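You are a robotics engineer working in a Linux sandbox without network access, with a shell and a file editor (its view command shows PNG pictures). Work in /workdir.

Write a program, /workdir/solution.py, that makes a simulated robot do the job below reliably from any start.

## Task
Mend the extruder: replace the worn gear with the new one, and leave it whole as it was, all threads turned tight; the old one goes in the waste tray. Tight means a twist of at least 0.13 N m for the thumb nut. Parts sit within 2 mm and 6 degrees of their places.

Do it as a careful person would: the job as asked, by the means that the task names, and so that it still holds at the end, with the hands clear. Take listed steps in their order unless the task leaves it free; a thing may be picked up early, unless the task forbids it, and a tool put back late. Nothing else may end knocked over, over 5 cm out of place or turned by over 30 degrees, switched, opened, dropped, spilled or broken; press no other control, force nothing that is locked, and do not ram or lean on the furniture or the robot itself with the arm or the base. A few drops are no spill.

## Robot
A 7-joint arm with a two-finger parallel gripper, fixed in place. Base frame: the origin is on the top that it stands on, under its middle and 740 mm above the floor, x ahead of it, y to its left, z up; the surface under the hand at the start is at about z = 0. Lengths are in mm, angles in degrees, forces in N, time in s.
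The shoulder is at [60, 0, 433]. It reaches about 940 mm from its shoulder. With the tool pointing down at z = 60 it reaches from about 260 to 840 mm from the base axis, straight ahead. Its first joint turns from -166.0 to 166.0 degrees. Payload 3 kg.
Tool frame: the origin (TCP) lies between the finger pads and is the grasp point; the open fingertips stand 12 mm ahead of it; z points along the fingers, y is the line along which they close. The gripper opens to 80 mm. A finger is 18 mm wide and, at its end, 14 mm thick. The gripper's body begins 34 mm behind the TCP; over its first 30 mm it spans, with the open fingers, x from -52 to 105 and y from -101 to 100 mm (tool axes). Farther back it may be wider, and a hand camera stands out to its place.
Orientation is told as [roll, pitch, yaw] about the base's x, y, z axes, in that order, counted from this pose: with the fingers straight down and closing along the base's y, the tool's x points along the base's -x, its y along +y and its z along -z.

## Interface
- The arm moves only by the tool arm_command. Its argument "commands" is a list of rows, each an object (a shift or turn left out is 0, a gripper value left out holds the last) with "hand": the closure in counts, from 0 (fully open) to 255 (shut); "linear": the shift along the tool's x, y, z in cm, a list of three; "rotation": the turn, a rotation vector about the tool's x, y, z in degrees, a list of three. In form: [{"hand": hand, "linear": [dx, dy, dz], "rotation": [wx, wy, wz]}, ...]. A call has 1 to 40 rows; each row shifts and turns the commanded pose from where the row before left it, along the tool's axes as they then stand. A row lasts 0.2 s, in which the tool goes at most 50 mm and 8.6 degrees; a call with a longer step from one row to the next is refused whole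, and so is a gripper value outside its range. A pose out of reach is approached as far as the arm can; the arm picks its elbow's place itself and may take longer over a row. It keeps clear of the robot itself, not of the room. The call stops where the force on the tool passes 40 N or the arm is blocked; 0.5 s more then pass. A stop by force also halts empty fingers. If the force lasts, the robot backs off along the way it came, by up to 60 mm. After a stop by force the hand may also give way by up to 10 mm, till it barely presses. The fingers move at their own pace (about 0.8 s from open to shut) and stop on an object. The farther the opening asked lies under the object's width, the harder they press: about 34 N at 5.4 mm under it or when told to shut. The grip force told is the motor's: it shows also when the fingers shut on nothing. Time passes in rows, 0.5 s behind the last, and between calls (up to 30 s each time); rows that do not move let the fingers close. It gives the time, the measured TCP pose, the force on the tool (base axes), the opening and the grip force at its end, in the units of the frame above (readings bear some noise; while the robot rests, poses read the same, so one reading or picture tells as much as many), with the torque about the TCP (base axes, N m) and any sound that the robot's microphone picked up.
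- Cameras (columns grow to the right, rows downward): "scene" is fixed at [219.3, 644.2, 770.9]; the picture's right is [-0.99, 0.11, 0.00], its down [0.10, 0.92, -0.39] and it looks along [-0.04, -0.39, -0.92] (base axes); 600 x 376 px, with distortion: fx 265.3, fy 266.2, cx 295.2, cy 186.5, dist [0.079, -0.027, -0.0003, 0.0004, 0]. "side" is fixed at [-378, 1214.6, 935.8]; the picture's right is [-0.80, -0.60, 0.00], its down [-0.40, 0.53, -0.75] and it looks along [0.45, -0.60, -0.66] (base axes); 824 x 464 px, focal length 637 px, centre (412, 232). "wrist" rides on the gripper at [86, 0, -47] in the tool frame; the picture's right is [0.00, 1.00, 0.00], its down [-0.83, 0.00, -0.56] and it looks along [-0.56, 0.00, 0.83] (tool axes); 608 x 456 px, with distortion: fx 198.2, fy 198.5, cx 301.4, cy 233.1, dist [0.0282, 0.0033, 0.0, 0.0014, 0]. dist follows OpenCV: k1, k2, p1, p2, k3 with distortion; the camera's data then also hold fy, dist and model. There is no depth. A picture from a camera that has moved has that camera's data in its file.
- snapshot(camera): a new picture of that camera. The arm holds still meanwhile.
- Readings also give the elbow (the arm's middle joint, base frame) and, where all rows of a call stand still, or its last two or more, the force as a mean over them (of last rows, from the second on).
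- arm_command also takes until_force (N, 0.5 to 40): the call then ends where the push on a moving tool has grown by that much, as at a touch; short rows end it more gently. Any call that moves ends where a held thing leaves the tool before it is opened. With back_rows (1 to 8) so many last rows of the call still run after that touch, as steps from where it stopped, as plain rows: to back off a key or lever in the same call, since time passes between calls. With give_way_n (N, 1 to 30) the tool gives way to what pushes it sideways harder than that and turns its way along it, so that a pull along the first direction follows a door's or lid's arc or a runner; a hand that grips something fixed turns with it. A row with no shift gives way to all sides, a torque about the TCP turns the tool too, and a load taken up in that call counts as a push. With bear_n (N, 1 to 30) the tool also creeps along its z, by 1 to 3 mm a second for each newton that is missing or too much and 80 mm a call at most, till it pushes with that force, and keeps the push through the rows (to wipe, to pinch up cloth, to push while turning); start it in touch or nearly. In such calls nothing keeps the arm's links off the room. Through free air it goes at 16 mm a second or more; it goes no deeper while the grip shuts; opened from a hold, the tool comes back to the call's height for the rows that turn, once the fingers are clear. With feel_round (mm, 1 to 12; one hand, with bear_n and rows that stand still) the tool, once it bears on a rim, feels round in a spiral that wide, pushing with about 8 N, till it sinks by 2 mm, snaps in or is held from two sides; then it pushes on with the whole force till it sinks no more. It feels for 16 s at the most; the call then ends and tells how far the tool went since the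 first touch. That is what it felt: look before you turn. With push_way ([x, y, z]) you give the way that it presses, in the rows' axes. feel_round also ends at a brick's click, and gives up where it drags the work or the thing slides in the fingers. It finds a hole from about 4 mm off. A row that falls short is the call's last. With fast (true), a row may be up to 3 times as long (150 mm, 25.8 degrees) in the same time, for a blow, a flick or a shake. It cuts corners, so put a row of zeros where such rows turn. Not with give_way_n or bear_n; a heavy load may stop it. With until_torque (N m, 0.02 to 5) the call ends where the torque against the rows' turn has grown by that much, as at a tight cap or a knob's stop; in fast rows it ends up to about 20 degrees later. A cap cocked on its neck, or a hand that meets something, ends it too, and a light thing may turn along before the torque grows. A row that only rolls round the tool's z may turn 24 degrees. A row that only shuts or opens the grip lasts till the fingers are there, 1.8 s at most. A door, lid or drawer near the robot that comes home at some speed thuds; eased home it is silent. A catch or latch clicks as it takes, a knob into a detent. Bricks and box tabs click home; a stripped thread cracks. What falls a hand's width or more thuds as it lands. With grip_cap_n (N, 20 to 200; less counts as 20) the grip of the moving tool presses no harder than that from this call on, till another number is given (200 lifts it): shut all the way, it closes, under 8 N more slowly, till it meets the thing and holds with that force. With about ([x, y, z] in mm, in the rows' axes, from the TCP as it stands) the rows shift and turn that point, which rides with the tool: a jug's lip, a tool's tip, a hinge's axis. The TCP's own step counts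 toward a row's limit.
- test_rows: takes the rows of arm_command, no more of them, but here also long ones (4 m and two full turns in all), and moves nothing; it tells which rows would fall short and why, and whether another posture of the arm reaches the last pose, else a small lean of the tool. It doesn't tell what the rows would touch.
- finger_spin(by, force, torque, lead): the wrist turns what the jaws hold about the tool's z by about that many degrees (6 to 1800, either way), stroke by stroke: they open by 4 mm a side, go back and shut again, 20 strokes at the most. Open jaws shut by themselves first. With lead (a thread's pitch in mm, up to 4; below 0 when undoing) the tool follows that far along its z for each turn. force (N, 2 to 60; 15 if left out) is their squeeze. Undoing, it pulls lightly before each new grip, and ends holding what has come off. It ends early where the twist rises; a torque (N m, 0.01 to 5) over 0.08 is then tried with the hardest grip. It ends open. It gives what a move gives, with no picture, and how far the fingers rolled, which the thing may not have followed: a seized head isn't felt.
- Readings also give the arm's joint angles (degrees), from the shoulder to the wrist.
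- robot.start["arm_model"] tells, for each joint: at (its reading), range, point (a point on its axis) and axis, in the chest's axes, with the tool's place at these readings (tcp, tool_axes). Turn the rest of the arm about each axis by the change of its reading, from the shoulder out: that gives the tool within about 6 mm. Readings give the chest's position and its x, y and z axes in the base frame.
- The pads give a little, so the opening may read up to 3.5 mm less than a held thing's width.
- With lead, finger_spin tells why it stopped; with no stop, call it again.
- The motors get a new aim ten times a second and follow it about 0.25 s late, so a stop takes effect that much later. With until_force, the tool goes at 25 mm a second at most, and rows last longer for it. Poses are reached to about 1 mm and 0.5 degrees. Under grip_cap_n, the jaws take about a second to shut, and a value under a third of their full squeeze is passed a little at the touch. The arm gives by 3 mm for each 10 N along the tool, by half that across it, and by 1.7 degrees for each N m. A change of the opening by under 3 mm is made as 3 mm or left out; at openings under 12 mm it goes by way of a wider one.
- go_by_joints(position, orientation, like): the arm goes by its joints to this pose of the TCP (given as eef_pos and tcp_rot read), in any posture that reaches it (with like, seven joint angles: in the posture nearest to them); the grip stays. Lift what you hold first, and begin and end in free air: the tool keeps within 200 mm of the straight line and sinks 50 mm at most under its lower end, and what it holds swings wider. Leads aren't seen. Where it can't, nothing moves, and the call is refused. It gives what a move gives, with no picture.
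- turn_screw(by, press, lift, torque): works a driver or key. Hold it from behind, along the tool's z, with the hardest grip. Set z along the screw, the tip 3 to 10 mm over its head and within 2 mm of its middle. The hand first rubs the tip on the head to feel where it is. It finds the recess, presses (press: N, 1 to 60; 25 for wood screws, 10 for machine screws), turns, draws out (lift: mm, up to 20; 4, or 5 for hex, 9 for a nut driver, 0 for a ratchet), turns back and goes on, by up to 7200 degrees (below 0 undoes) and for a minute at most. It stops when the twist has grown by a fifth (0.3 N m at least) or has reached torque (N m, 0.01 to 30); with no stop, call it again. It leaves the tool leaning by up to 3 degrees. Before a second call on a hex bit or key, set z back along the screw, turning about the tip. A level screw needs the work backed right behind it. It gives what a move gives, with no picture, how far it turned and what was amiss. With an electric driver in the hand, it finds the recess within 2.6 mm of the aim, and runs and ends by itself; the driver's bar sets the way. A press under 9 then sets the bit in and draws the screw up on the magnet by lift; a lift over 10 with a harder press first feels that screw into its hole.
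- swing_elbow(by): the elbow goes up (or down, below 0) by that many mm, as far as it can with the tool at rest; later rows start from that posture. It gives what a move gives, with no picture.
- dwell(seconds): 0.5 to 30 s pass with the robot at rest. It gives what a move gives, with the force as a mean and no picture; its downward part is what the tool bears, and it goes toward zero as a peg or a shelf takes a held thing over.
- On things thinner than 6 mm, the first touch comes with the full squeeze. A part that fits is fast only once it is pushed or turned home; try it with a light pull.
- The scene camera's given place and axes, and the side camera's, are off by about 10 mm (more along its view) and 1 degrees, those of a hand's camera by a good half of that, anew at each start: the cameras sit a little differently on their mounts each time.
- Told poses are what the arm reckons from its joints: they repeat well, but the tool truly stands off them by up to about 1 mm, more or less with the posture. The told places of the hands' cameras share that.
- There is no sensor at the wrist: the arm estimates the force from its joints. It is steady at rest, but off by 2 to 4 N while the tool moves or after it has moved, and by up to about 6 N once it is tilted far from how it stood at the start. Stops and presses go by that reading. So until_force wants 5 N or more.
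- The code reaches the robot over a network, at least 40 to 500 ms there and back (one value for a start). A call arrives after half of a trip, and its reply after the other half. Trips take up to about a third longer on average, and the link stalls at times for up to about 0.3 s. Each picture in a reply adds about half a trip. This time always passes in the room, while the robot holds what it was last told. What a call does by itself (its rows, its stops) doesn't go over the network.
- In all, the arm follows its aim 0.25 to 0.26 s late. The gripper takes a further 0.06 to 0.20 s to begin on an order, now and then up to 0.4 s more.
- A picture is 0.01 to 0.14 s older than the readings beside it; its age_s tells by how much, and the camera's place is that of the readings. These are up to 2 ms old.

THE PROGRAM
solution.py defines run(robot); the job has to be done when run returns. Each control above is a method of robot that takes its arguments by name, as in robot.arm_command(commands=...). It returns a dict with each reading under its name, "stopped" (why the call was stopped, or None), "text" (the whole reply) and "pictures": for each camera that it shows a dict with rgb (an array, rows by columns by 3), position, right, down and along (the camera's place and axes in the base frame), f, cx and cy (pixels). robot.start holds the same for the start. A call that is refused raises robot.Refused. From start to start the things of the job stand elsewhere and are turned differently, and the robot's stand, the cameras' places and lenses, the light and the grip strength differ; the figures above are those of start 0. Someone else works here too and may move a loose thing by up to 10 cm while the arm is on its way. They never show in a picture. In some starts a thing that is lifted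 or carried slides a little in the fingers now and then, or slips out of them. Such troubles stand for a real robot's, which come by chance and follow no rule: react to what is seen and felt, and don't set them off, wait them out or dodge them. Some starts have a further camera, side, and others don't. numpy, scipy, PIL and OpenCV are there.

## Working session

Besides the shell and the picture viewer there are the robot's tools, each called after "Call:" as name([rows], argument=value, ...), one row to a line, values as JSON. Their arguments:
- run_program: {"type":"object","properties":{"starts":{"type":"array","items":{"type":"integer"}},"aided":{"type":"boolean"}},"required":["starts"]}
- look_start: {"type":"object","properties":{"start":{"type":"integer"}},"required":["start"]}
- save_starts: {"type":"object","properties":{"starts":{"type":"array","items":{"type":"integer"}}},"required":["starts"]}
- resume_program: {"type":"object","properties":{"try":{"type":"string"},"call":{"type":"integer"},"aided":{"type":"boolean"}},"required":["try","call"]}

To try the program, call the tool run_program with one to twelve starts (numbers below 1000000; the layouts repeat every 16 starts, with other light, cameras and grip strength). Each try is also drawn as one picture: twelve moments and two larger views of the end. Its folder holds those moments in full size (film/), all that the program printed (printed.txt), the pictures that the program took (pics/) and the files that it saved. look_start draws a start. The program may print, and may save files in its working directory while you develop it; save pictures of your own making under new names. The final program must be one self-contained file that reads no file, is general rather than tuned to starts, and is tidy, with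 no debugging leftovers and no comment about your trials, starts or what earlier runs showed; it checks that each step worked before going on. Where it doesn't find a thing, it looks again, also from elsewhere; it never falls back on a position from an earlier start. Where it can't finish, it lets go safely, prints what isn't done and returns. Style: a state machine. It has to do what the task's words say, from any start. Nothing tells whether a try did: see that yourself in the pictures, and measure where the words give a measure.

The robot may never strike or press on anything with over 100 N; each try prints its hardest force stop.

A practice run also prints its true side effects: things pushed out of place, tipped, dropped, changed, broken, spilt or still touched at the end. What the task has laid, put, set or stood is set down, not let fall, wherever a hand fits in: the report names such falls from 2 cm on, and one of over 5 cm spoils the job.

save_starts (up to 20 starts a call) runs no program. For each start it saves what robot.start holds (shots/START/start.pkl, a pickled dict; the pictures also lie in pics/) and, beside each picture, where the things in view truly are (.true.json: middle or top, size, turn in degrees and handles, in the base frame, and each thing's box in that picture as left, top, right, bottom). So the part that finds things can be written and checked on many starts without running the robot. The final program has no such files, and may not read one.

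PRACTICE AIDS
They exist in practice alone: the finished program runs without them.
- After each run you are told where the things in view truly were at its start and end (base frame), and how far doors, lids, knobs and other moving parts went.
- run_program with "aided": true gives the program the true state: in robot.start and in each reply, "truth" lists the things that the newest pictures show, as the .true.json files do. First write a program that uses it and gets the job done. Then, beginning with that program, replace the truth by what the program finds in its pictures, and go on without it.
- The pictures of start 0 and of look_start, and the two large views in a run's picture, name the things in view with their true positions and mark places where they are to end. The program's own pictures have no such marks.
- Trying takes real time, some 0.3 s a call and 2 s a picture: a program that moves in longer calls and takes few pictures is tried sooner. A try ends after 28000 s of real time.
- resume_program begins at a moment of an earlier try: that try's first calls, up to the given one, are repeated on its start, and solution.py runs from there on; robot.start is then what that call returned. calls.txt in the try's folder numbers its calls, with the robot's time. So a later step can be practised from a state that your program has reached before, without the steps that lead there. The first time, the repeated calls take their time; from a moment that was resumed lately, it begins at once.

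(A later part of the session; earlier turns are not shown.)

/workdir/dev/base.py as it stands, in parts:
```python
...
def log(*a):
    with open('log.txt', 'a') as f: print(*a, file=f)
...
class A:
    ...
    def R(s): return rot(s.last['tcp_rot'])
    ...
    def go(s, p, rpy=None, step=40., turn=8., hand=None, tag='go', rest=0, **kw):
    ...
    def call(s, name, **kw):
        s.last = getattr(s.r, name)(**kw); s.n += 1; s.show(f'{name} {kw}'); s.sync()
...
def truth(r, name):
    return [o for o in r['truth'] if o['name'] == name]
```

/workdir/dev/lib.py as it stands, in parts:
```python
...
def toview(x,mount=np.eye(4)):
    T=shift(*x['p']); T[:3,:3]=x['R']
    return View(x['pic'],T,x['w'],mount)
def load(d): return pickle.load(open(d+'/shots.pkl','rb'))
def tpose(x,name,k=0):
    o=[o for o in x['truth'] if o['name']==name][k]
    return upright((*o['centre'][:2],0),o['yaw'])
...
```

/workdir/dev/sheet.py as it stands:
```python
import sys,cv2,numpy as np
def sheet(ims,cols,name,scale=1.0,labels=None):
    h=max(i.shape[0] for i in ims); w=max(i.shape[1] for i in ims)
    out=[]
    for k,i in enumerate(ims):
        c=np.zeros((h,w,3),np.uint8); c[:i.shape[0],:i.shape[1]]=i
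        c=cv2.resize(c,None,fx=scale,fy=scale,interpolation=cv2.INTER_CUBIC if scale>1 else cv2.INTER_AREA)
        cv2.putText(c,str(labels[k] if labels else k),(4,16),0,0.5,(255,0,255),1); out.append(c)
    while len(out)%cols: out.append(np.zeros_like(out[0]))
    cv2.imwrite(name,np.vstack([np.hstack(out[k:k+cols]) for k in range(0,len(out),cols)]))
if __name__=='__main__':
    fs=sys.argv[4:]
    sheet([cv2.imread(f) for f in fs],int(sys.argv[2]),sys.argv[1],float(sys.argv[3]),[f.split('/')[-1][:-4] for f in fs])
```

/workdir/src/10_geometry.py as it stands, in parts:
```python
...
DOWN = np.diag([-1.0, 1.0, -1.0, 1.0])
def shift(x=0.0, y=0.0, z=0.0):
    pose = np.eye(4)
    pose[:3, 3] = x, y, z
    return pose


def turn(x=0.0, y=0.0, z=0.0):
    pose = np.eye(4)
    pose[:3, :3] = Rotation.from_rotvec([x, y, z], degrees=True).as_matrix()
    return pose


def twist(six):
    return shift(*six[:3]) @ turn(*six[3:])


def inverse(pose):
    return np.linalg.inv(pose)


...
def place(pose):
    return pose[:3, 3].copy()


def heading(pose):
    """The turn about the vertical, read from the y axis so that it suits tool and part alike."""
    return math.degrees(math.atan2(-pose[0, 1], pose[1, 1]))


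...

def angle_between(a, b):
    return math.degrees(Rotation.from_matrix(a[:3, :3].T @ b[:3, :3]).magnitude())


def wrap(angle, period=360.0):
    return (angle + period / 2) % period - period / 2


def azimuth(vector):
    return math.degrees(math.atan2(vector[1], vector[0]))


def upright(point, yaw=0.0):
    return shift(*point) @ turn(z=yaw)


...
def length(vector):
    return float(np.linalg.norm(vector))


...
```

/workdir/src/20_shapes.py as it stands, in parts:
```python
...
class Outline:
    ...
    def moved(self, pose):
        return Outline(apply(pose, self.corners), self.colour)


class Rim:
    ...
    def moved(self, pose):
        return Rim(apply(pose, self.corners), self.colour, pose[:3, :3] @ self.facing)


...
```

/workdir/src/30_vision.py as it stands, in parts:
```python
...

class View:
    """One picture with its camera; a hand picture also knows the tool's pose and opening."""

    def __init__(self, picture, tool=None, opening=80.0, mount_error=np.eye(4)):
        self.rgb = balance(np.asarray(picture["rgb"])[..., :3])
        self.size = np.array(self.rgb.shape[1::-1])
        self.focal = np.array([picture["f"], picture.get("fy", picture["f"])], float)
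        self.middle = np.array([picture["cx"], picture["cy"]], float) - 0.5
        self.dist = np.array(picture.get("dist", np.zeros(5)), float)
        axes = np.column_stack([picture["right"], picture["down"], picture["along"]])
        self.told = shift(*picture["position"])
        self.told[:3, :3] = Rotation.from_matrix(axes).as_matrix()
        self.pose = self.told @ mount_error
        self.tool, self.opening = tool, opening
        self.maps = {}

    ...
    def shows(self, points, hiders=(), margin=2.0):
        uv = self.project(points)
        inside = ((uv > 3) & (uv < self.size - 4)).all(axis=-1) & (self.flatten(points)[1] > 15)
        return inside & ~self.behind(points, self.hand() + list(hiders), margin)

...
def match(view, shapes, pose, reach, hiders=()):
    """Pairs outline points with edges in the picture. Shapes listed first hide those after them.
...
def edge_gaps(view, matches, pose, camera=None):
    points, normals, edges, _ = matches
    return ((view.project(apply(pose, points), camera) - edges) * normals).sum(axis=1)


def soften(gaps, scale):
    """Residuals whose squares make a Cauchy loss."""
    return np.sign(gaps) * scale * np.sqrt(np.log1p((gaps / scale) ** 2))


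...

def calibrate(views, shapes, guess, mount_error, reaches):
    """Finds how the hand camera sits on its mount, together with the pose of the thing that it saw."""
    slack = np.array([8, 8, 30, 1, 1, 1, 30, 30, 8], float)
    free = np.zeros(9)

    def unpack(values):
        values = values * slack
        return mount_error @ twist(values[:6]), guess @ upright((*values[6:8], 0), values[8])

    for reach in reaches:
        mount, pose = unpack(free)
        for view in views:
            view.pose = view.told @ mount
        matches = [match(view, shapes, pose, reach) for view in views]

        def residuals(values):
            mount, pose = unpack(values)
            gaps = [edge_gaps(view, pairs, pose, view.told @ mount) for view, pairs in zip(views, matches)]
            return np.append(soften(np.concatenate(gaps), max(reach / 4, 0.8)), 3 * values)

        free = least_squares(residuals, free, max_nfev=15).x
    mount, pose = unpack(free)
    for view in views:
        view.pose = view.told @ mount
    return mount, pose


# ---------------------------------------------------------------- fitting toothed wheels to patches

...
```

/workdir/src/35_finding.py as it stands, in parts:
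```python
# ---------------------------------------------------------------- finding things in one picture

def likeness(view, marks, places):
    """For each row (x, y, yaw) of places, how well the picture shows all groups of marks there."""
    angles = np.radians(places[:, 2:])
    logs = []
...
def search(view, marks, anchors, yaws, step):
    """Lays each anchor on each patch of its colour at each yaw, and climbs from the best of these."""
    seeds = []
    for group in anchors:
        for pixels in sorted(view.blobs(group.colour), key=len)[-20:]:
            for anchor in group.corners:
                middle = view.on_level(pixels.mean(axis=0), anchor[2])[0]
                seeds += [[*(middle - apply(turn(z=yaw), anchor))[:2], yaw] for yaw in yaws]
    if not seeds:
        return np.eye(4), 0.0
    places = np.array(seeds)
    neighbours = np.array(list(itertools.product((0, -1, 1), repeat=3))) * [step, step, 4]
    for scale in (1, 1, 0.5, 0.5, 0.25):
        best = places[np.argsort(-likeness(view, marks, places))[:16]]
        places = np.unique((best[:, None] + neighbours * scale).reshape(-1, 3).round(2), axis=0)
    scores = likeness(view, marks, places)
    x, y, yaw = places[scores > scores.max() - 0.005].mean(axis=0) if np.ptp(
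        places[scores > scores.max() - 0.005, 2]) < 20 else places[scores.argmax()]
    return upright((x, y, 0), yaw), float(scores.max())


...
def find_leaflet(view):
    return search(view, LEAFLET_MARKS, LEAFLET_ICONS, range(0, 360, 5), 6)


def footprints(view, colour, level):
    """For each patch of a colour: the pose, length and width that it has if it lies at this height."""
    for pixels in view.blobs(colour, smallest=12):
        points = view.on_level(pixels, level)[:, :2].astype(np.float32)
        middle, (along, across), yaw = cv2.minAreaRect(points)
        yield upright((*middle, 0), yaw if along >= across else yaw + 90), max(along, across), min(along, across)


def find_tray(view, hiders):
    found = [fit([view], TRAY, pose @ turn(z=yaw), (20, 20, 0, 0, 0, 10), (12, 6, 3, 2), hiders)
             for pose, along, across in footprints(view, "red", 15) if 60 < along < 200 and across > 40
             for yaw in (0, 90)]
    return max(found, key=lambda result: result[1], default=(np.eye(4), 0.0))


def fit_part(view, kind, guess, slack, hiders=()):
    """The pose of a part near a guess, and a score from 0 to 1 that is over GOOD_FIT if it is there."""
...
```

```bash
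cd /workdir; python3 - <<'E'
p='src/35_finding.py'; s=open(p).read()
s=s.replace('''    x, y, yaw = places[scores > scores.max() - 0.005].mean(axis=0) if np.ptp(
        places[scores > scores.max() - 0.005, 2]) < 20 else places[scores.argmax()]
''','''    plateau = (scores > scores.max() - 0.01) & (np.abs(places - places[scores.argmax()]) < 12).all(axis=1)
    x, y, yaw = places[plateau].mean(axis=0)
''')
s+='''def find_parts(view, kind, hiders, floor=0.0):
    """The poses and scores of all that looks like such a part standing on the floor."""
    found = []
    for pose, along, across in footprints(view, kind.colour, floor + kind.size[2] / 2):
        fits = 0.6 * kind.size[0] < along < 1.2 * kind.size[0] + 2 * kind.size[2] and across > 0.4 * kind.size[1]
        if fits and view.shows(place(pose) + [0, 0, floor], hiders, margin=0):
            slack = (8, 8, 0, 0, 0, 8 if kind.period else 0)
            found.append(fit_part(view, kind, shift(z=floor) @ pose, slack, hiders))
    return found


'''
open(p,'w').write(s)
E
cat > dev/t10.py <<'E'
from lib import *
cal=pickle.load(open('dev/cal010.pkl','rb'))
WHOLE=moved(KNOB.shapes,KNOB_SEAT)+moved(NUT.shapes[1:],NUT_SEATS[0])+moved(NUT.shapes[1:],NUT_SEATS[1])+moved(COVER.shapes,COVER_SEAT)+BODY
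def err(p,T): return f'{length((place(p)-place(T))[:2]):.1f} {wrap(heading(p)-heading(T),180):.1f}'
for d in sorted(cal):
    S={x['tag']:x for x in load(d)}; x=S['over']; v=toview(x,cal[d][0]); t0=time.time()
    L,a=find_leaflet(v); TL=tpose(x,'leaflet')@shift(0,-96.5,0)
    hid=moved(LEAFLET,L)+moved(WHOLE,cal[d][1])
    T,b=find_tray(v,hid)
    G=find_parts(v,NEW_GEAR,hid)
    oth=[round(s,2) for k in (KNOB,NUT,COVER,WORN_GEAR) for p,s in find_parts(v,k,hid)]
    print(d[-7:],'leaf',round(a,2),err(L,TL),'tray',round(b,2),err(T,tpose(x,'waste tray')),'gear',[(round(s,2),err(p,tpose(x,'new gear'))) for p,s in G],oth,round(time.time()-t0,1))
M=cal['/workdir/runs/010_start0'][0]; A=load('runs/006_start0');B=load('runs/007_start0');C=load('runs/008_start0')
L=tpose(load('runs/010_start0')[0],'leaflet')@shift(0,-96.5,0); E=cal['/workdir/runs/010_start0'][1]
hid=moved(LEAFLET,L)+moved(WHOLE,E)
for x in (A[3],A[10],A[13],B[3],C[0]):
    v=toview(x,M)
    print([(k.name[:6],place(p)[:2].round(1).tolist(),round(s,2)) for k in (KNOB,NUT,COVER,WORN_GEAR,NEW_GEAR) for p,s in find_parts(v,k,hid)])
print([(o['name'],o['centre']) for o in A[10]['truth']])
E
python3 dev/t10.py
```

```text
_start0 leaf 1.0 0.3 -0.0 tray 0.94 0.6 -0.0 gear [(0.84, '1.6 -73.5')] [0.0] 0.3
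_start1 leaf 1.03 1.6 0.6 tray 1.0 1.1 0.1 gear [(0.85, '1.5 13.7')] [] 0.2
start11 leaf 0.9 1.9 0.1 tray 0.93 0.5 -0.3 gear [(0.73, '1.9 45.2')] [] 0.2
start12 leaf 1.02 3.2 -0.6 tray 0.93 2.8 -0.5 gear [(0.79, '2.3 -75.3')] [0.0] 0.3
start13 leaf 0.99 0.7 -0.0 tray 0.95 1.3 -0.1 gear [(0.72, '2.5 0.1')] [] 0.2
start15 leaf 1.03 0.7 0.3 tray 1.0 0.8 -0.1 gear [(0.82, '0.3 -30.4')] [] 0.2
_start2 leaf 1.03 1.5 0.4 tray 0.94 1.0 -0.1 gear [(0.8, '0.3 15.2')] [] 0.3
_start3 leaf 0.97 3.3 -1.2 tray 0.97 0.8 -0.2 gear [(0.79, '1.4 19.3')] [0.0] 0.3
_start4 leaf 1.03 1.3 -0.3 tray 0.92 0.4 -0.2 gear [(0.8, '0.8 -79.2')] [0.0] 0.3
_start5 leaf 0.9 1.7 -0.4 tray 0.88 2.0 -0.3 gear [(0.79, '1.7 -56.2')] [0.0, 0.0, 0.0] 0.4
_start6 leaf 1.03 1.4 0.2 tray 0.95 1.2 -0.5 gear [(0.84, '1.3 -45.5')] [0.0, 0.0] 0.4
_start8 leaf 1.0 2.7 0.3 tray 0.91 0.5 0.1 gear [(0.79, '1.5 15.8')] [0.0] 0.3
[('feed k', [100.1, 600.0], 0.96), ('thumb ', [99.7, 449.0], 0.94), ('thumb ', [99.2, 673.0], 0.78), ('worn g', [99.4, 608.8], 0.0)]
[('feed k', [100.0, 599.5], 1.0), ('thumb ', [99.8, 448.7], 0.95), ('thumb ', [100.0, 670.4], 0.83), ('gear c', [11.7, 561.8], 1.0), ('worn g', [99.4, 605.9], 0.0)]
[('feed k', [100.5, 599.7], 1.0), ('thumb ', [100.0, 448.6], 0.81), ('thumb ', [99.8, 670.4], 0.55), ('gear c', [11.7, 562.0], 1.0), ('worn g', [135.1, 584.3], 0.0)]
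[('thumb ', [100.1, 670.0], 0.56), ('worn g', [262.7, 772.8], 0.38), ('new ge', [265.3, 765.4], 0.0)]
[('feed k', [100.3, 599.5], 1.0), ('thumb ', [99.9, 448.6], 0.86), ('thumb ', [99.3, 670.5], 0.57), ('gear c', [11.7, 561.8], 1.0), ('worn g', [107.8, 601.8], 0.0), ('worn g', [259.3, 779.7], 0.0), ('new ge', [234.0, 738.3], 0.0)]Traceback (most recent call last):
  File "/workdir/dev/t10.py", line 19, in <module>
    print([(o['name'],o['centre']) for o in A[10]['truth']])
                      ~^^^^^^^^^^
KeyError: 'centre'
```

```bash
cd /workdir; python3 - <<'E'
import sys; sys.path.insert(0,'dev')
from lib import *
for s in (0,2,12):
    print(s)
    for x in load(f'runs/010_start{s}'):
        v=toview(x); c=inverse(v.tool)@v.told
        print('  ',x['tag'],place(c),Rotation.from_matrix(c[:3,:3]).as_rotvec(degrees=True),np.round(heading(v.tool)),x['pic']['position'],x['pic'].get('age_s'))
print({k:v for k,v in x['pic'].items() if k!='rgb'})
E
```

```text
0
   over [ 85.57  -0.25 -47.3 ] [-26.96 -26.9   87.18] 0.0 [129.5 484.4 378. ] 0.041
   c0 [ 85.2   -0.28 -47.5 ] [-26.89 -26.67  87.16] -0.0 [148.8 524.9 247.9] 0.026
   c1 [ 85.   -0.2 -47.5] [-26.83 -26.74  87.13] -0.0 [149.  524.6 192.7] 0.017
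   c2 [ 85.94  -0.85 -47.6 ] [-26.85 -26.9   87.41] 90.0 [235.4 439.1 192.5] 0.045
   c3 [ 86.5    0.24 -47.3 ] [-26.71 -26.87  87.23] -180.0 [320.4 525.  193. ] 0.045
   c4 [ 85.81   0.99 -47.4 ] [-26.75 -26.88  87.38] -110.0 [263.9 605.2 193.1] 0.038
   c5 [ 86.3   -0.45 -47.2 ] [-26.86 -27.07  87.07] 90.0 [235.1 505.  192.1] 0.018
   c6 [ 86.03  -0.95 -48.  ] [-26.73 -26.69  87.12] 90.0 [235.5 372.8 192.7] 0.025
   park [ 86.18  -0.95 -47.15] [-26.93 -26.83  87.09] 90.0 [ 54.8 439.3 247.8] 0.021
   gear [ 85.24  -0.12 -47.7 ] [-26.64 -26.76  87.19] 90.0 [220.4 165.4 177.8] 0.014
2
   over [ 86.68  -0.17 -47.45] [-26.95 -26.7   87.17] 0.0 [ 77.8 485.2 377.3] 0.027
   c0 [ 86.78  -0.28 -47.25] [-26.86 -26.79  87.14] 0.0 [ 97.6 524.7 247.5] 0.04
   c1 [ 86.6   -0.08 -47.8 ] [-26.83 -26.71  87.16] -0.0 [ 97.3 524.8 192.6] 0.026
   c2 [ 86.36   1.12 -46.9 ] [-26.81 -26.86  87.38] 90.0 [183.3 439.6 192.3] 0.016
   c3 [ 85.06   0.7  -47.  ] [-26.79 -26.98  87.29] 180.0 [269.2 524.7 192.5] 0.016
   c4 [ 85.55  -0.54 -47.5 ] [-26.75 -26.97  87.25] -110.0 [212.6 605.7 192.9] 0.045
   c5 [ 85.98   0.55 -46.85] [-26.92 -26.89  87.13] 90.0 [183.  505.4 192.3] 0.018
   c6 [ 85.43   0.87 -47.6 ] [-26.79 -26.67  87.2 ] 90.0 [183.3 373.3 191.9] 0.031
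   park [ 85.8   -0.16 -47.1 ] [-26.98 -26.69  87.12] 90.0 [  3.3 439.2 247.6] 0.017
   gear [ 85.25   0.8  -47.85] [-26.68 -26.65  87.09] 90.0 [ -1.7 303.9 177.2] 0.028
12
   over [ 84.88  -0.25 -47.41] [-26.66 -26.86  87.11] -45.0 [504.3 251.1 377.2] 0.018
   c0 [ 85.05   0.21 -47.45] [-26.73 -26.84  87.12] -45.0 [546.  265.2 247.1] 0.039
   c1 [ 84.91  -0.49 -47.35] [-26.74 -26.84  87.14] -45.0 [546.8 265.1 192.2] 0.022
   c2 [ 85.94  -0.94 -47.3 ] [-26.8  -26.67  87.12] 45.0 [546.3 145.1 192.8] 0.04
   c3 [ 87.28   0.34 -47.3 ] [-26.88 -26.87  87.4 ] 136.0 [668.  145.3 192.5] 0.021
   c4 [ 85.72   1.05 -47.45] [-26.8  -26.98  87.27] -155.0 [684.1 241.9 192.3] 0.031
   c5 [ 86.18  -0.73 -47.3 ] [-26.86 -26.93  87.1 ] 45.0 [593.3 192.  192.5] 0.03
   c6 [ 85.55  -0.83 -47.75] [-26.63 -26.54  87.19] 45.0 [499.6  98.5 192.6] 0.021
   park [ 86.    -1.17 -47.45] [-26.73 -26.75  87.14] 45.0 [420.3 271.  247.4] 0.045
   gear [ 86.35  -1.33 -47.45] [-26.76 -26.7   87.07] 45.0 [357.9  46.9 177.2] 0.024
{'position': array([357.9,  46.9, 177.2]), 'right': array([-0.71,  0.71,  0.  ]), 'down': array([0.59, 0.59, 0.56]), 'along': array([ 0.39,  0.4 , -0.83]), 'f': 198.2, 'cx': 301.4, 'cy': 233.1, 'fy': 198.5, 'dist': array([0.03, 0.  , 0.  , 0.  , 0.  ]), 'model': 'radial', 'age_s': 0.024}
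```

```bash
cd /workdir; cat > dev/e10.py <<'E'
def run(robot):
    a = A(robot)
    o = truth(robot.start, 'gear cover')[0]; c = np.array(o['centre']); yaw = o['yaw']
    E = Ro.from_euler('z', yaw, degrees=True).as_matrix()
    def L(x, y, z): return np.array([c[0], c[1], 0]) + E @ [x, y, z]
    a.go([a.p[0], a.p[1], 340]); a.go(L(0,0,330),[0,0,yaw+90])
    for (x,y,z,w) in ((0,0,200,90),(0,0,145,90),(0,0,145,180),(0,0,145,270),(0,0,145,180),(66,0,145,180),(-66,0,145,180),(-66,0,130,180),(-66,0,145,180),(0,-190,145,180),(0,-190,50,180),(0,-190,145,180),(-200,-100,145,180)):
        a.go(L(x,y,z),[0,0,yaw+w],step=30); p0=a.p; R0=a.R
        a.call('dwell',seconds=0.5); p1=a.p; R1=a.R
        r=a.r.snapshot(camera='wrist'); pic=r['pictures']['wrist']
        a.call('dwell',seconds=2); p2=a.p
        off=lambda p,R: pic['position']-p-R@[85.7,0,-47.4]
        log('OFF',(x,y,z,w),off(p0,R0),off(p1,R1),off(p2,a.R))
E
cat dev/base.py dev/e10.py > solution.py
```

```text
(no output)
```

Call:
run_program(starts=[2,12], aided=true)

```text
start 2: the program ran to its end; ended at 91 s after 54 calls; force stops 0; side effects: none; picture: runs/011_start2/film.png
truly, at the start (base frame, mm): new gear middle [-1.0, 390.0, 11.0], turned 79.0 degrees; gear cover middle [184.0, 525.0, 91.0], turned -90.0 degrees; thumb nut middle [184.0, 591.0, 102.0], turned -90.0 degrees; thumb nut middle [184.0, 459.0, 102.0], turned -90.0 degrees; feed knob middle [184.0, 509.0, 105.0], turned -90.0 degrees; worn gear middle [184.0, 543.0, 75.0], turned -83.0 degrees; scrap top [214.0, 775.0, 4.0], turned -90.0 degrees; geared extruder middle [179.0, 525.0, 53.0], turned -90.0 degrees; leaflet middle [385.0, 415.0, 133.0], turned -87.0 degrees
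truly, at the end (base frame, mm): new gear middle [-1.0, 390.0, 11.0], turned 79.0 degrees; gear cover middle [184.0, 525.0, 91.0], turned -90.0 degrees; thumb nut middle [184.0, 591.0, 102.0], turned -90.0 degrees; thumb nut middle [184.0, 459.0, 102.0], turned -90.0 degrees; feed knob middle [184.0, 509.0, 105.0], turned -90.0 degrees; worn gear middle [184.0, 543.0, 75.0], turned -83.0 degrees; scrap top [214.0, 775.0, 4.0], turned -90.0 degrees; waste tray middle [214.0, 775.0, 13.0], turned -90.0 degrees; geared extruder middle [179.0, 525.0, 53.0], turned -90.0 degrees; leaflet middle [385.0, 415.0, 133.0], turned -87.0 degrees

start 12: the program ran to its end; ended at 98 s after 54 calls; force stops 0; side effects: none; picture: runs/011_start12/film.png
truly, at the start (base frame, mm): new gear middle [418.0, 108.0, 11.0], turned 21.0 degrees; gear cover middle [607.0, 206.0, 91.0], turned -135.0 degrees; thumb nut middle [654.0, 252.0, 102.0], turned -135.0 degrees; thumb nut middle [561.0, 159.0, 102.0], turned -135.0 degrees; feed knob middle [596.0, 194.0, 105.0], turned -135.0 degrees; worn gear middle [620.0, 219.0, 75.0], turned -128.0 degrees; scrap top [805.0, 361.0, 4.0], turned -135.0 degrees; leaflet middle [730.0, 2.0, 133.0], turned -147.0 degrees; geared extruder middle [604.0, 209.0, 53.0], turned -135.0 degrees
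truly, at the end (base frame, mm): new gear middle [418.0, 108.0, 11.0], turned 21.0 degrees; gear cover middle [607.0, 206.0, 91.0], turned -135.0 degrees; thumb nut middle [654.0, 252.0, 102.0], turned -135.0 degrees; thumb nut middle [561.0, 159.0, 102.0], turned -135.0 degrees; feed knob middle [596.0, 194.0, 105.0], turned -135.0 degrees; worn gear middle [620.0, 219.0, 75.0], turned -128.0 degrees; scrap top [805.0, 361.0, 4.0], turned -135.0 degrees; waste tray middle [805.0, 361.0, 13.0], turned -135.0 degrees; geared extruder middle [604.0, 209.0, 53.0], turned -135.0 degrees; leaflet middle [730.0, 2.0, 133.0], turned -147.0 degrees
```

```bash
cd /workdir; grep -h OFF runs/011_start2/log.txt runs/011_start12/log.txt; grep -h -A1 "go" runs/011_start12/log.txt | grep -v '^--' | cut -c1-150 | sed -n 7,24p
```

```text
OFF (0, 0, 200, 90) [-0.7 -0.1  0.4] [-0.8 -0.1  0. ] [-0.8 -0.1  0. ]
OFF (0, 0, 145, 90) [-0.6 -0.1  0.3] [-0.6  0.2  0. ] [-0.6  0.2  0. ]
OFF (0, 0, 145, 180) [-1.12 -0.37  0.  ] [-0.72 -0.27  0.1 ] [-0.72 -0.27  0.1 ]
OFF (0, 0, 145, 270) [-0.02 -0.73  0.05] [-0.52  0.01  0.05] [-0.52  0.01  0.05]
OFF (0, 0, 145, 180) [-0.2  -0.12  0.05] [-0.4  -0.12  0.15] [-0.5  -0.12  0.15]
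OFF (66, 0, 145, 180) [-0.75  0.52  0.25] [-0.7   0.05  0.05] [-0.7   0.05  0.05]
OFF (-66, 0, 145, 180) [-0.63 -0.68  0.15] [-0.65 -0.12  0.25] [-0.65 -0.12  0.25]
OFF (-66, 0, 130, 180) [-0.7  -0.02 -0.05] [-0.8   0.18 -0.05] [-0.8   0.18 -0.05]
OFF (-66, 0, 145, 180) [-0.5  -0.22 -0.25] [-0.6  -0.22  0.05] [-0.6  -0.32  0.05]
OFF (0, -190, 145, 180) [-0.9   0.28  0.25] [-1.   0.1  0.1] [-1.   0.1  0.1]
OFF (0, -190, 50, 180) [-0.8 -0.6 -0.2] [-0.7  -0.22 -0.15] [-0.7 -0.3 -0.3]
OFF (0, -190, 145, 180) [-0.97  0.13 -0.7 ] [-0.87 -0.08 -0.05] [-0.87 -0.08 -0.05]
OFF (-200, -100, 145, 180) [-1.05 -0.75 -0.75] [-0.87 -0.08 -0.25] [-0.87 -0.08 -0.15]
OFF (0, 0, 200, 90) [ 0.46 -0.66 -0.35] [ 0.66 -0.56  0.05] [ 0.66 -0.56  0.05]
OFF (0, 0, 145, 90) [-0.08 -0.3  -0.55] [ 0.36 -0.66 -0.15] [ 0.36 -0.66 -0.15]
OFF (0, 0, 145, 180) [ 0.18 -0.68 -0.2 ] [ 0.49 -0.9  -0.2 ] [ 0.49 -0.9  -0.2 ]
OFF (0, 0, 145, 270) [ 0.55 -0.54  0.05] [ 0.71 -0.56 -0.  ] [ 0.71 -0.56 -0.  ]
OFF (0, 0, 145, 180) [ 0.46 -0.76  0.2 ] [ 0.26 -0.65  0.25] [ 0.26 -0.65  0.25]
OFF (66, 0, 145, 180) [ 0.62 -0.09  0.3 ] [ 0.3  -0.61  0.  ] [ 0.3  -0.61  0.  ]
OFF (-66, 0, 145, 180) [ 0.19 -1.01  0.05] [ 0.3  -0.79  0.05] [ 0.3  -0.79  0.05]
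OFF (-66, 0, 130, 180) [ 0.35 -0.37  0.35] [ 0.35 -0.67  0.05] [ 0.35 -0.67 -0.05]
OFF (-66, 0, 145, 180) [ 0.69 -1.11  0.35] [ 0.35 -0.75  0.1 ] [ 0.35 -0.85  0.1 ]
OFF (0, -190, 145, 180) [ 0.87 -0.65  0.25] [ 0.45 -0.55  0.4 ] [ 0.45 -0.55  0.4 ]
OFF (0, -190, 50, 180) [ 0.29 -0.91  0.15] [ 0.45 -0.55  0.1 ] [ 0.45 -0.55  0.2 ]
OFF (0, -190, 145, 180) [ 0.55 -0.35 -0.2 ] [ 0.25 -0.55  0.  ] [ 0.35 -0.55  0.  ]
OFF (-200, -100, 145, 180) [-0.33 -0.91  0.1 ] [ 0.05 -0.85  0.1 ] [ 0.05 -0.85  0.2 ]
#9 go [607. 206. 145.] [0, 0, 45.0]  | t 20.4 p [607.2, 206.5, 145.8] r [0.2, 0.0, 45.1] F [-1.1, 0.2, 1.0] T [-0.08, -0.14, 0.09] w 80.0 0.1  
#10 dwell {'seconds': 0.5} | t 21.9 p [607.2, 206.4, 145.8] r [0.2, 0.0, 44.8] F [-1.4, 0.2, 0.9] T [-0.08, -0.17, 0.1] w 80.0 0.0  {'mean force': [-1
#12 go [607. 206. 145.] [0, 0, 135.0]  | t 28.9 p [607.0, 205.4, 143.8] r [0.1, -0.1, 135.6] F [-0.1, -1.4, -0.8] T [0.06, 0.03, 0.07] w 80.0 0.1  
#13 dwell {'seconds': 0.5} | t 30.3 p [607.1, 205.8, 144.0] r [0.1, -0.2, 135.3] F [-0.7, -1.2, -0.6] T [-0.02, -0.14, 0.07] w 80.0 0.1  {'mean force'
#15 go [607. 206. 145.] [0, 0, 45.0]  | t 37.2 p [607.0, 205.9, 145.0] r [0.1, 0.0, 44.7] F [0.1, 0.2, -0.3] T [0.09, -0.1, 0.11] w 80.0 0.0  
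#16 dwell {'seconds': 0.5} | t 38.7 p [607.1, 206.0, 145.1] r [0.0, -0.1, 44.9] F [0.1, 0.1, -1.0] T [0.05, -0.06, 0.15] w 80.0 0.1  {'mean force': [0
#18 go [560.33 159.33 145.  ] [0, 0, 45.0]  | t 43.8 p [560.2, 159.1, 145.2] r [0.0, -0.2, 44.9] F [-0.8, -1.2, -2.2] T [-0.01, 0.0, 0.08] w 80.0 0.0 
#19 dwell {'seconds': 0.5} | t 45.3 p [560.4, 159.5, 145.2] r [0.0, 0.0, 44.9] F [-0.6, -1.6, -1.8] T [0.02, -0.02, 0.08] w 80.0 0.0  {'mean force': [
#21 go [653.67 252.67 145.  ] [0, 0, 45.0]  | t 50.9 p [653.6, 252.4, 144.7] r [0.1, 0.1, 44.9] F [-0.7, -0.2, -0.9] T [0.05, -0.15, 0.16] w 80.0 0.1 
#22 dwell {'seconds': 0.5} | t 52.3 p [653.6, 252.3, 145.0] r [0.1, -0.1, 44.9] F [1.0, -0.4, 0.4] T [0.17, 0.0, 0.05] w 80.0 0.2  {'mean force': [0.9
#24 go [653.67 252.67 130.  ] [0, 0, 45.0]  | t 57.2 p [653.2, 252.4, 129.7] r [-0.4, 0.1, 45.4] F [-1.9, -1.7, -0.9] T [0.17, -0.23, -0.04] w 80.0 0.
#25 dwell {'seconds': 0.5} | t 58.8 p [653.2, 252.7, 130.0] r [-0.4, 0.1, 45.4] F [-1.4, -2.5, -0.5] T [0.17, -0.1, 0.04] w 80.0 0.4  {'mean force': [
#27 go [653.67 252.67 145.  ] [0, 0, 45.0]  | t 63.5 p [653.6, 252.9, 144.5] r [0.1, 0.1, 44.9] F [0.1, -0.6, -1.7] T [0.05, 0.07, -0.07] w 80.0 0.0  
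#28 dwell {'seconds': 0.5} | t 65.0 p [654.0, 252.6, 144.9] r [0.1, 0.0, 44.9] F [0.7, -1.0, -0.5] T [0.05, 0.07, -0.05] w 80.0 0.0  {'mean force': [0
#30 go [472.65 340.35 145.  ] [0, 0, 45.0]  | t 71.1 p [473.0, 340.9, 145.7] r [0.0, -0.1, 44.8] F [-0.3, -0.8, -0.9] T [0.07, -0.06, 0.11] w 80.0 0.1
#31 dwell {'seconds': 0.5} | t 72.5 p [473.2, 340.9, 145.4] r [0.1, 0.0, 44.9] F [0.2, -0.5, -0.4] T [0.0, -0.04, 0.12] w 80.0 0.0  {'mean force': [0.
#33 go [472.65 340.35  50.  ] [0, 0, 45.0]  | t 77.8 p [472.5, 340.7, 50.4] r [0.1, 0.1, 44.9] F [1.0, -1.6, -0.4] T [0.15, 0.17, 0.08] w 80.0 0.1  
#34 dwell {'seconds': 0.5} | t 79.3 p [472.4, 340.4, 50.6] r [0.1, 0.0, 44.9] F [0.7, -1.7, -0.7] T [0.16, 0.15, 0.09] w 80.0 0.0  {'mean force': [0.8
```

```bash
cd /workdir; python3 - <<'E'
p='src/30_vision.py'; s=open(p).read()
s=s.replace('''class View:
    """One picture with its camera; a hand picture also knows the tool's pose and opening."""

    def __init__(self, picture, tool=None, opening=80.0, mount_error=np.eye(4)):
''','''def told_camera(picture):
    pose = shift(*picture["position"])
    pose[:3, :3] = Rotation.from_matrix(np.column_stack([picture[k] for k in ("right", "down", "along")])).as_matrix()
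    return pose


class View:
    """One picture with its camera's pose; a hand picture also knows the tool's pose and opening."""

    def __init__(self, picture, pose, tool=None, opening=80.0):
''')
s=s.replace('''        axes = np.column_stack([picture["right"], picture["down"], picture["along"]])
        self.told = shift(*picture["position"])
        self.told[:3, :3] = Rotation.from_matrix(axes).as_matrix()
        self.pose = self.told @ mount_error
        self.tool, self.opening = tool, opening
''','''        self.pose, self.tool, self.opening = pose, tool, opening
''')
a=s.index('def calibrate'); b=s.index('# ---------------------------------------------------------------- fitting toothed')
s=s[:a]+'''def calibrate(views, shapes, guess, mount, reaches):
    """Finds the hand camera's pose in the tool frame, together with the pose of the thing that it saw."""
    slack = np.array([8, 8, 30, 1, 1, 1, 30, 30, 8], float)

    def unpack(values):
        values = values * slack
        return mount @ twist(values[:6]), guess @ upright((*values[6:8], 0), values[8])

    def residuals(values):
        camera, pose = unpack(values)
        gaps = [edge_gaps(view, pairs, pose, view.tool @ camera) for view, pairs in zip(views, matches)]
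        return np.append(soften(np.concatenate(gaps), max(reach / 4, 0.8)), 3 * values)

    free = np.zeros(9)
    for reach in reaches:
        matches = [match(view, shapes, unpack(free)[1], reach) for view in views]
        free = least_squares(residuals, free, max_nfev=15).x
        for view in views:
            view.pose = view.tool @ unpack(free)[0]
    return unpack(free)


'''+s[b:]
open(p,'w').write(s)
p='src/10_geometry.py'; s=open(p).read()
s=s.replace('''def angle_between(a, b):
    return math.degrees(Rotation.from_matrix(a[:3, :3].T @ b[:3, :3]).magnitude())
''','''def rotation_vector(pose):
    return Rotation.from_matrix(pose[:3, :3]).as_rotvec(degrees=True)


def apart(a, b):
    """The level distance between two poses."""
    return length((place(a) - place(b))[:2])
''')
open(p,'w').write(s)
p='src/35_finding.py'; s=open(p).read()
s=s.replace('''# ---------------------------------------------------------------- finding things in one picture
''','''# ---------------------------------------------------------------- finding things in one picture

GOOD_FIT = 0.45

''')
open(p,'w').write(s)
E
cat > src/40_arm.py <<'E'
# ---------------------------------------------------------------- the arm

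class Setback(Exception):
    """A step did not work out."""


WRIST_MIDDLE = -45.0     # the last joint turns 164 degrees to either side of this reading
WRIST_PLAY = 145.0


def wrist_strain(tool):
    """About how far the last joint stands from the middle of its range at a pose."""
    return abs(wrap(azimuth(place(tool) - SHOULDER) - heading(tool) - WRIST_MIDDLE))


def hand_points(opening):
    """Points on the outside of the fingers, the gripper's body and the wrist, in the tool frame."""
    inner = opening / 2
    fingers = [box((-9, 0, 9), side * np.array([inner + flare, inner + flare + 7, inner + 14 + 2 * flare]), (z,))
               for side in (-1, 1) for z, flare in ((12, 0), (2, 0), (-10, 1), (-22, 5))]
    body = box(np.linspace(-52, 105, 12), np.linspace(-101, 101, 15), (-34, -64))
    wrist = box(np.linspace(-60, 110, 6), np.linspace(-101, 101, 7), (-100, -140, -180))
    return np.vstack(fingers + [body, wrist])


def closure(opening):
    return int(round(255 * (1 - np.clip(opening, 0, 80) / 80)))


class Arm:
    """Moves the tool from its measured pose to given poses, and looks through the hand camera."""

    def __init__(self, robot):
        self.robot, self.reply = robot, robot.start
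        self.mount = inverse(self.tool) @ told_camera(robot.start["pictures"]["wrist"])

    @property
    def tool(self):
        pose = shift(*self.reply["eef_pos"])
        pose[:3, :3] = Rotation.from_euler("xyz", self.reply["tcp_rot"], degrees=True).as_matrix()
        return pose @ DOWN

    @property
    def opening(self):
        return float(self.reply["grip_width"])

    def call(self, control, **arguments):
        """Returns why the call was stopped, or None."""
        self.reply = getattr(self.robot, control)(**arguments)
        return self.reply["stopped"]

    def look(self, camera="wrist"):
        picture = self.robot.snapshot(camera=camera)["pictures"][camera]
        if camera != "wrist":
            return View(picture, told_camera(picture))
        return View(picture, self.tool @ self.mount, self.tool, self.opening)

    def rows(self, goal, step, turn_step=8.0):
        """Rows along the straight line to a pose, turning the way that the last joint has room for."""
        start = self.tool
        joint = self.reply["joint angles"][6] + wrap(azimuth(place(goal) - SHOULDER) - azimuth(place(start) - SHOULDER))
        swing = wrap(heading(goal) - heading(start))
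        swing = min((swing - 360, swing, swing + 360), key=lambda angle: abs(joint - angle - WRIST_MIDDLE))
        lean = rotation_vector(inverse(turn(z=swing) @ start) @ goal)
        way = place(goal) - place(start)
        count = math.ceil(max(length(way) / step, (abs(swing) + length(lean)) / turn_step, 1))
        poses = [upright(place(start) + way * t, swing * t) @ shift(*-place(start)) @ start @ turn(*lean * t)
                 for t in np.linspace(0, 1, count + 1)]
        steps = [inverse(before) @ after for before, after in zip(poses, poses[1:])]
        return [{"linear": (place(pose) / 10).tolist(), "rotation": rotation_vector(pose).tolist()} for pose in steps]

    def run_rows(self, rows, **options):
        for first in range(0, len(rows), 40):
            stopped = self.call("arm_command", commands=rows[first:first + 40], **options)
            if stopped:
                return stopped
        return None

    def go(self, goal, step=30.0, opening=None, **options):
        """Goes to a pose and comes to rest there. Returns why it stopped short, or None."""
        rows = self.rows(goal, step) + [{"linear": [0, 0, 0]} for _ in range(3)]
        if opening is not None:
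            rows[0]["hand"] = closure(opening)
        return self.run_rows(rows, **options)

    def set_fingers(self, opening):
        self.run_rows([{"hand": closure(opening)}, {"linear": [0, 0, 0]}, {"linear": [0, 0, 0]}])

    def reaches(self, goal):
        return not self.robot.test_rows(commands=self.rows(goal, 400, 60)).get("would fall short")


E
grep -h -i "test_rows" runs/*/log.txt | cut -c1-400 | head -4; df -h /workdir | tail -1; ls runs/011_start2 runs/011_start2/pics | head -20
```

```text
/dev/vda        252G  1.8G   80G   3% /
runs/011_start2:
calls.txt
film
film.png
log.txt
pics
printed.txt
solution.py

runs/011_start2/pics:
000_scene.json
000_scene.png
000_side.json
000_side.png
000_wrist.json
000_wrist.png
006_wrist.json
006_wrist.png
011_wrist.json
011_wrist.png
```

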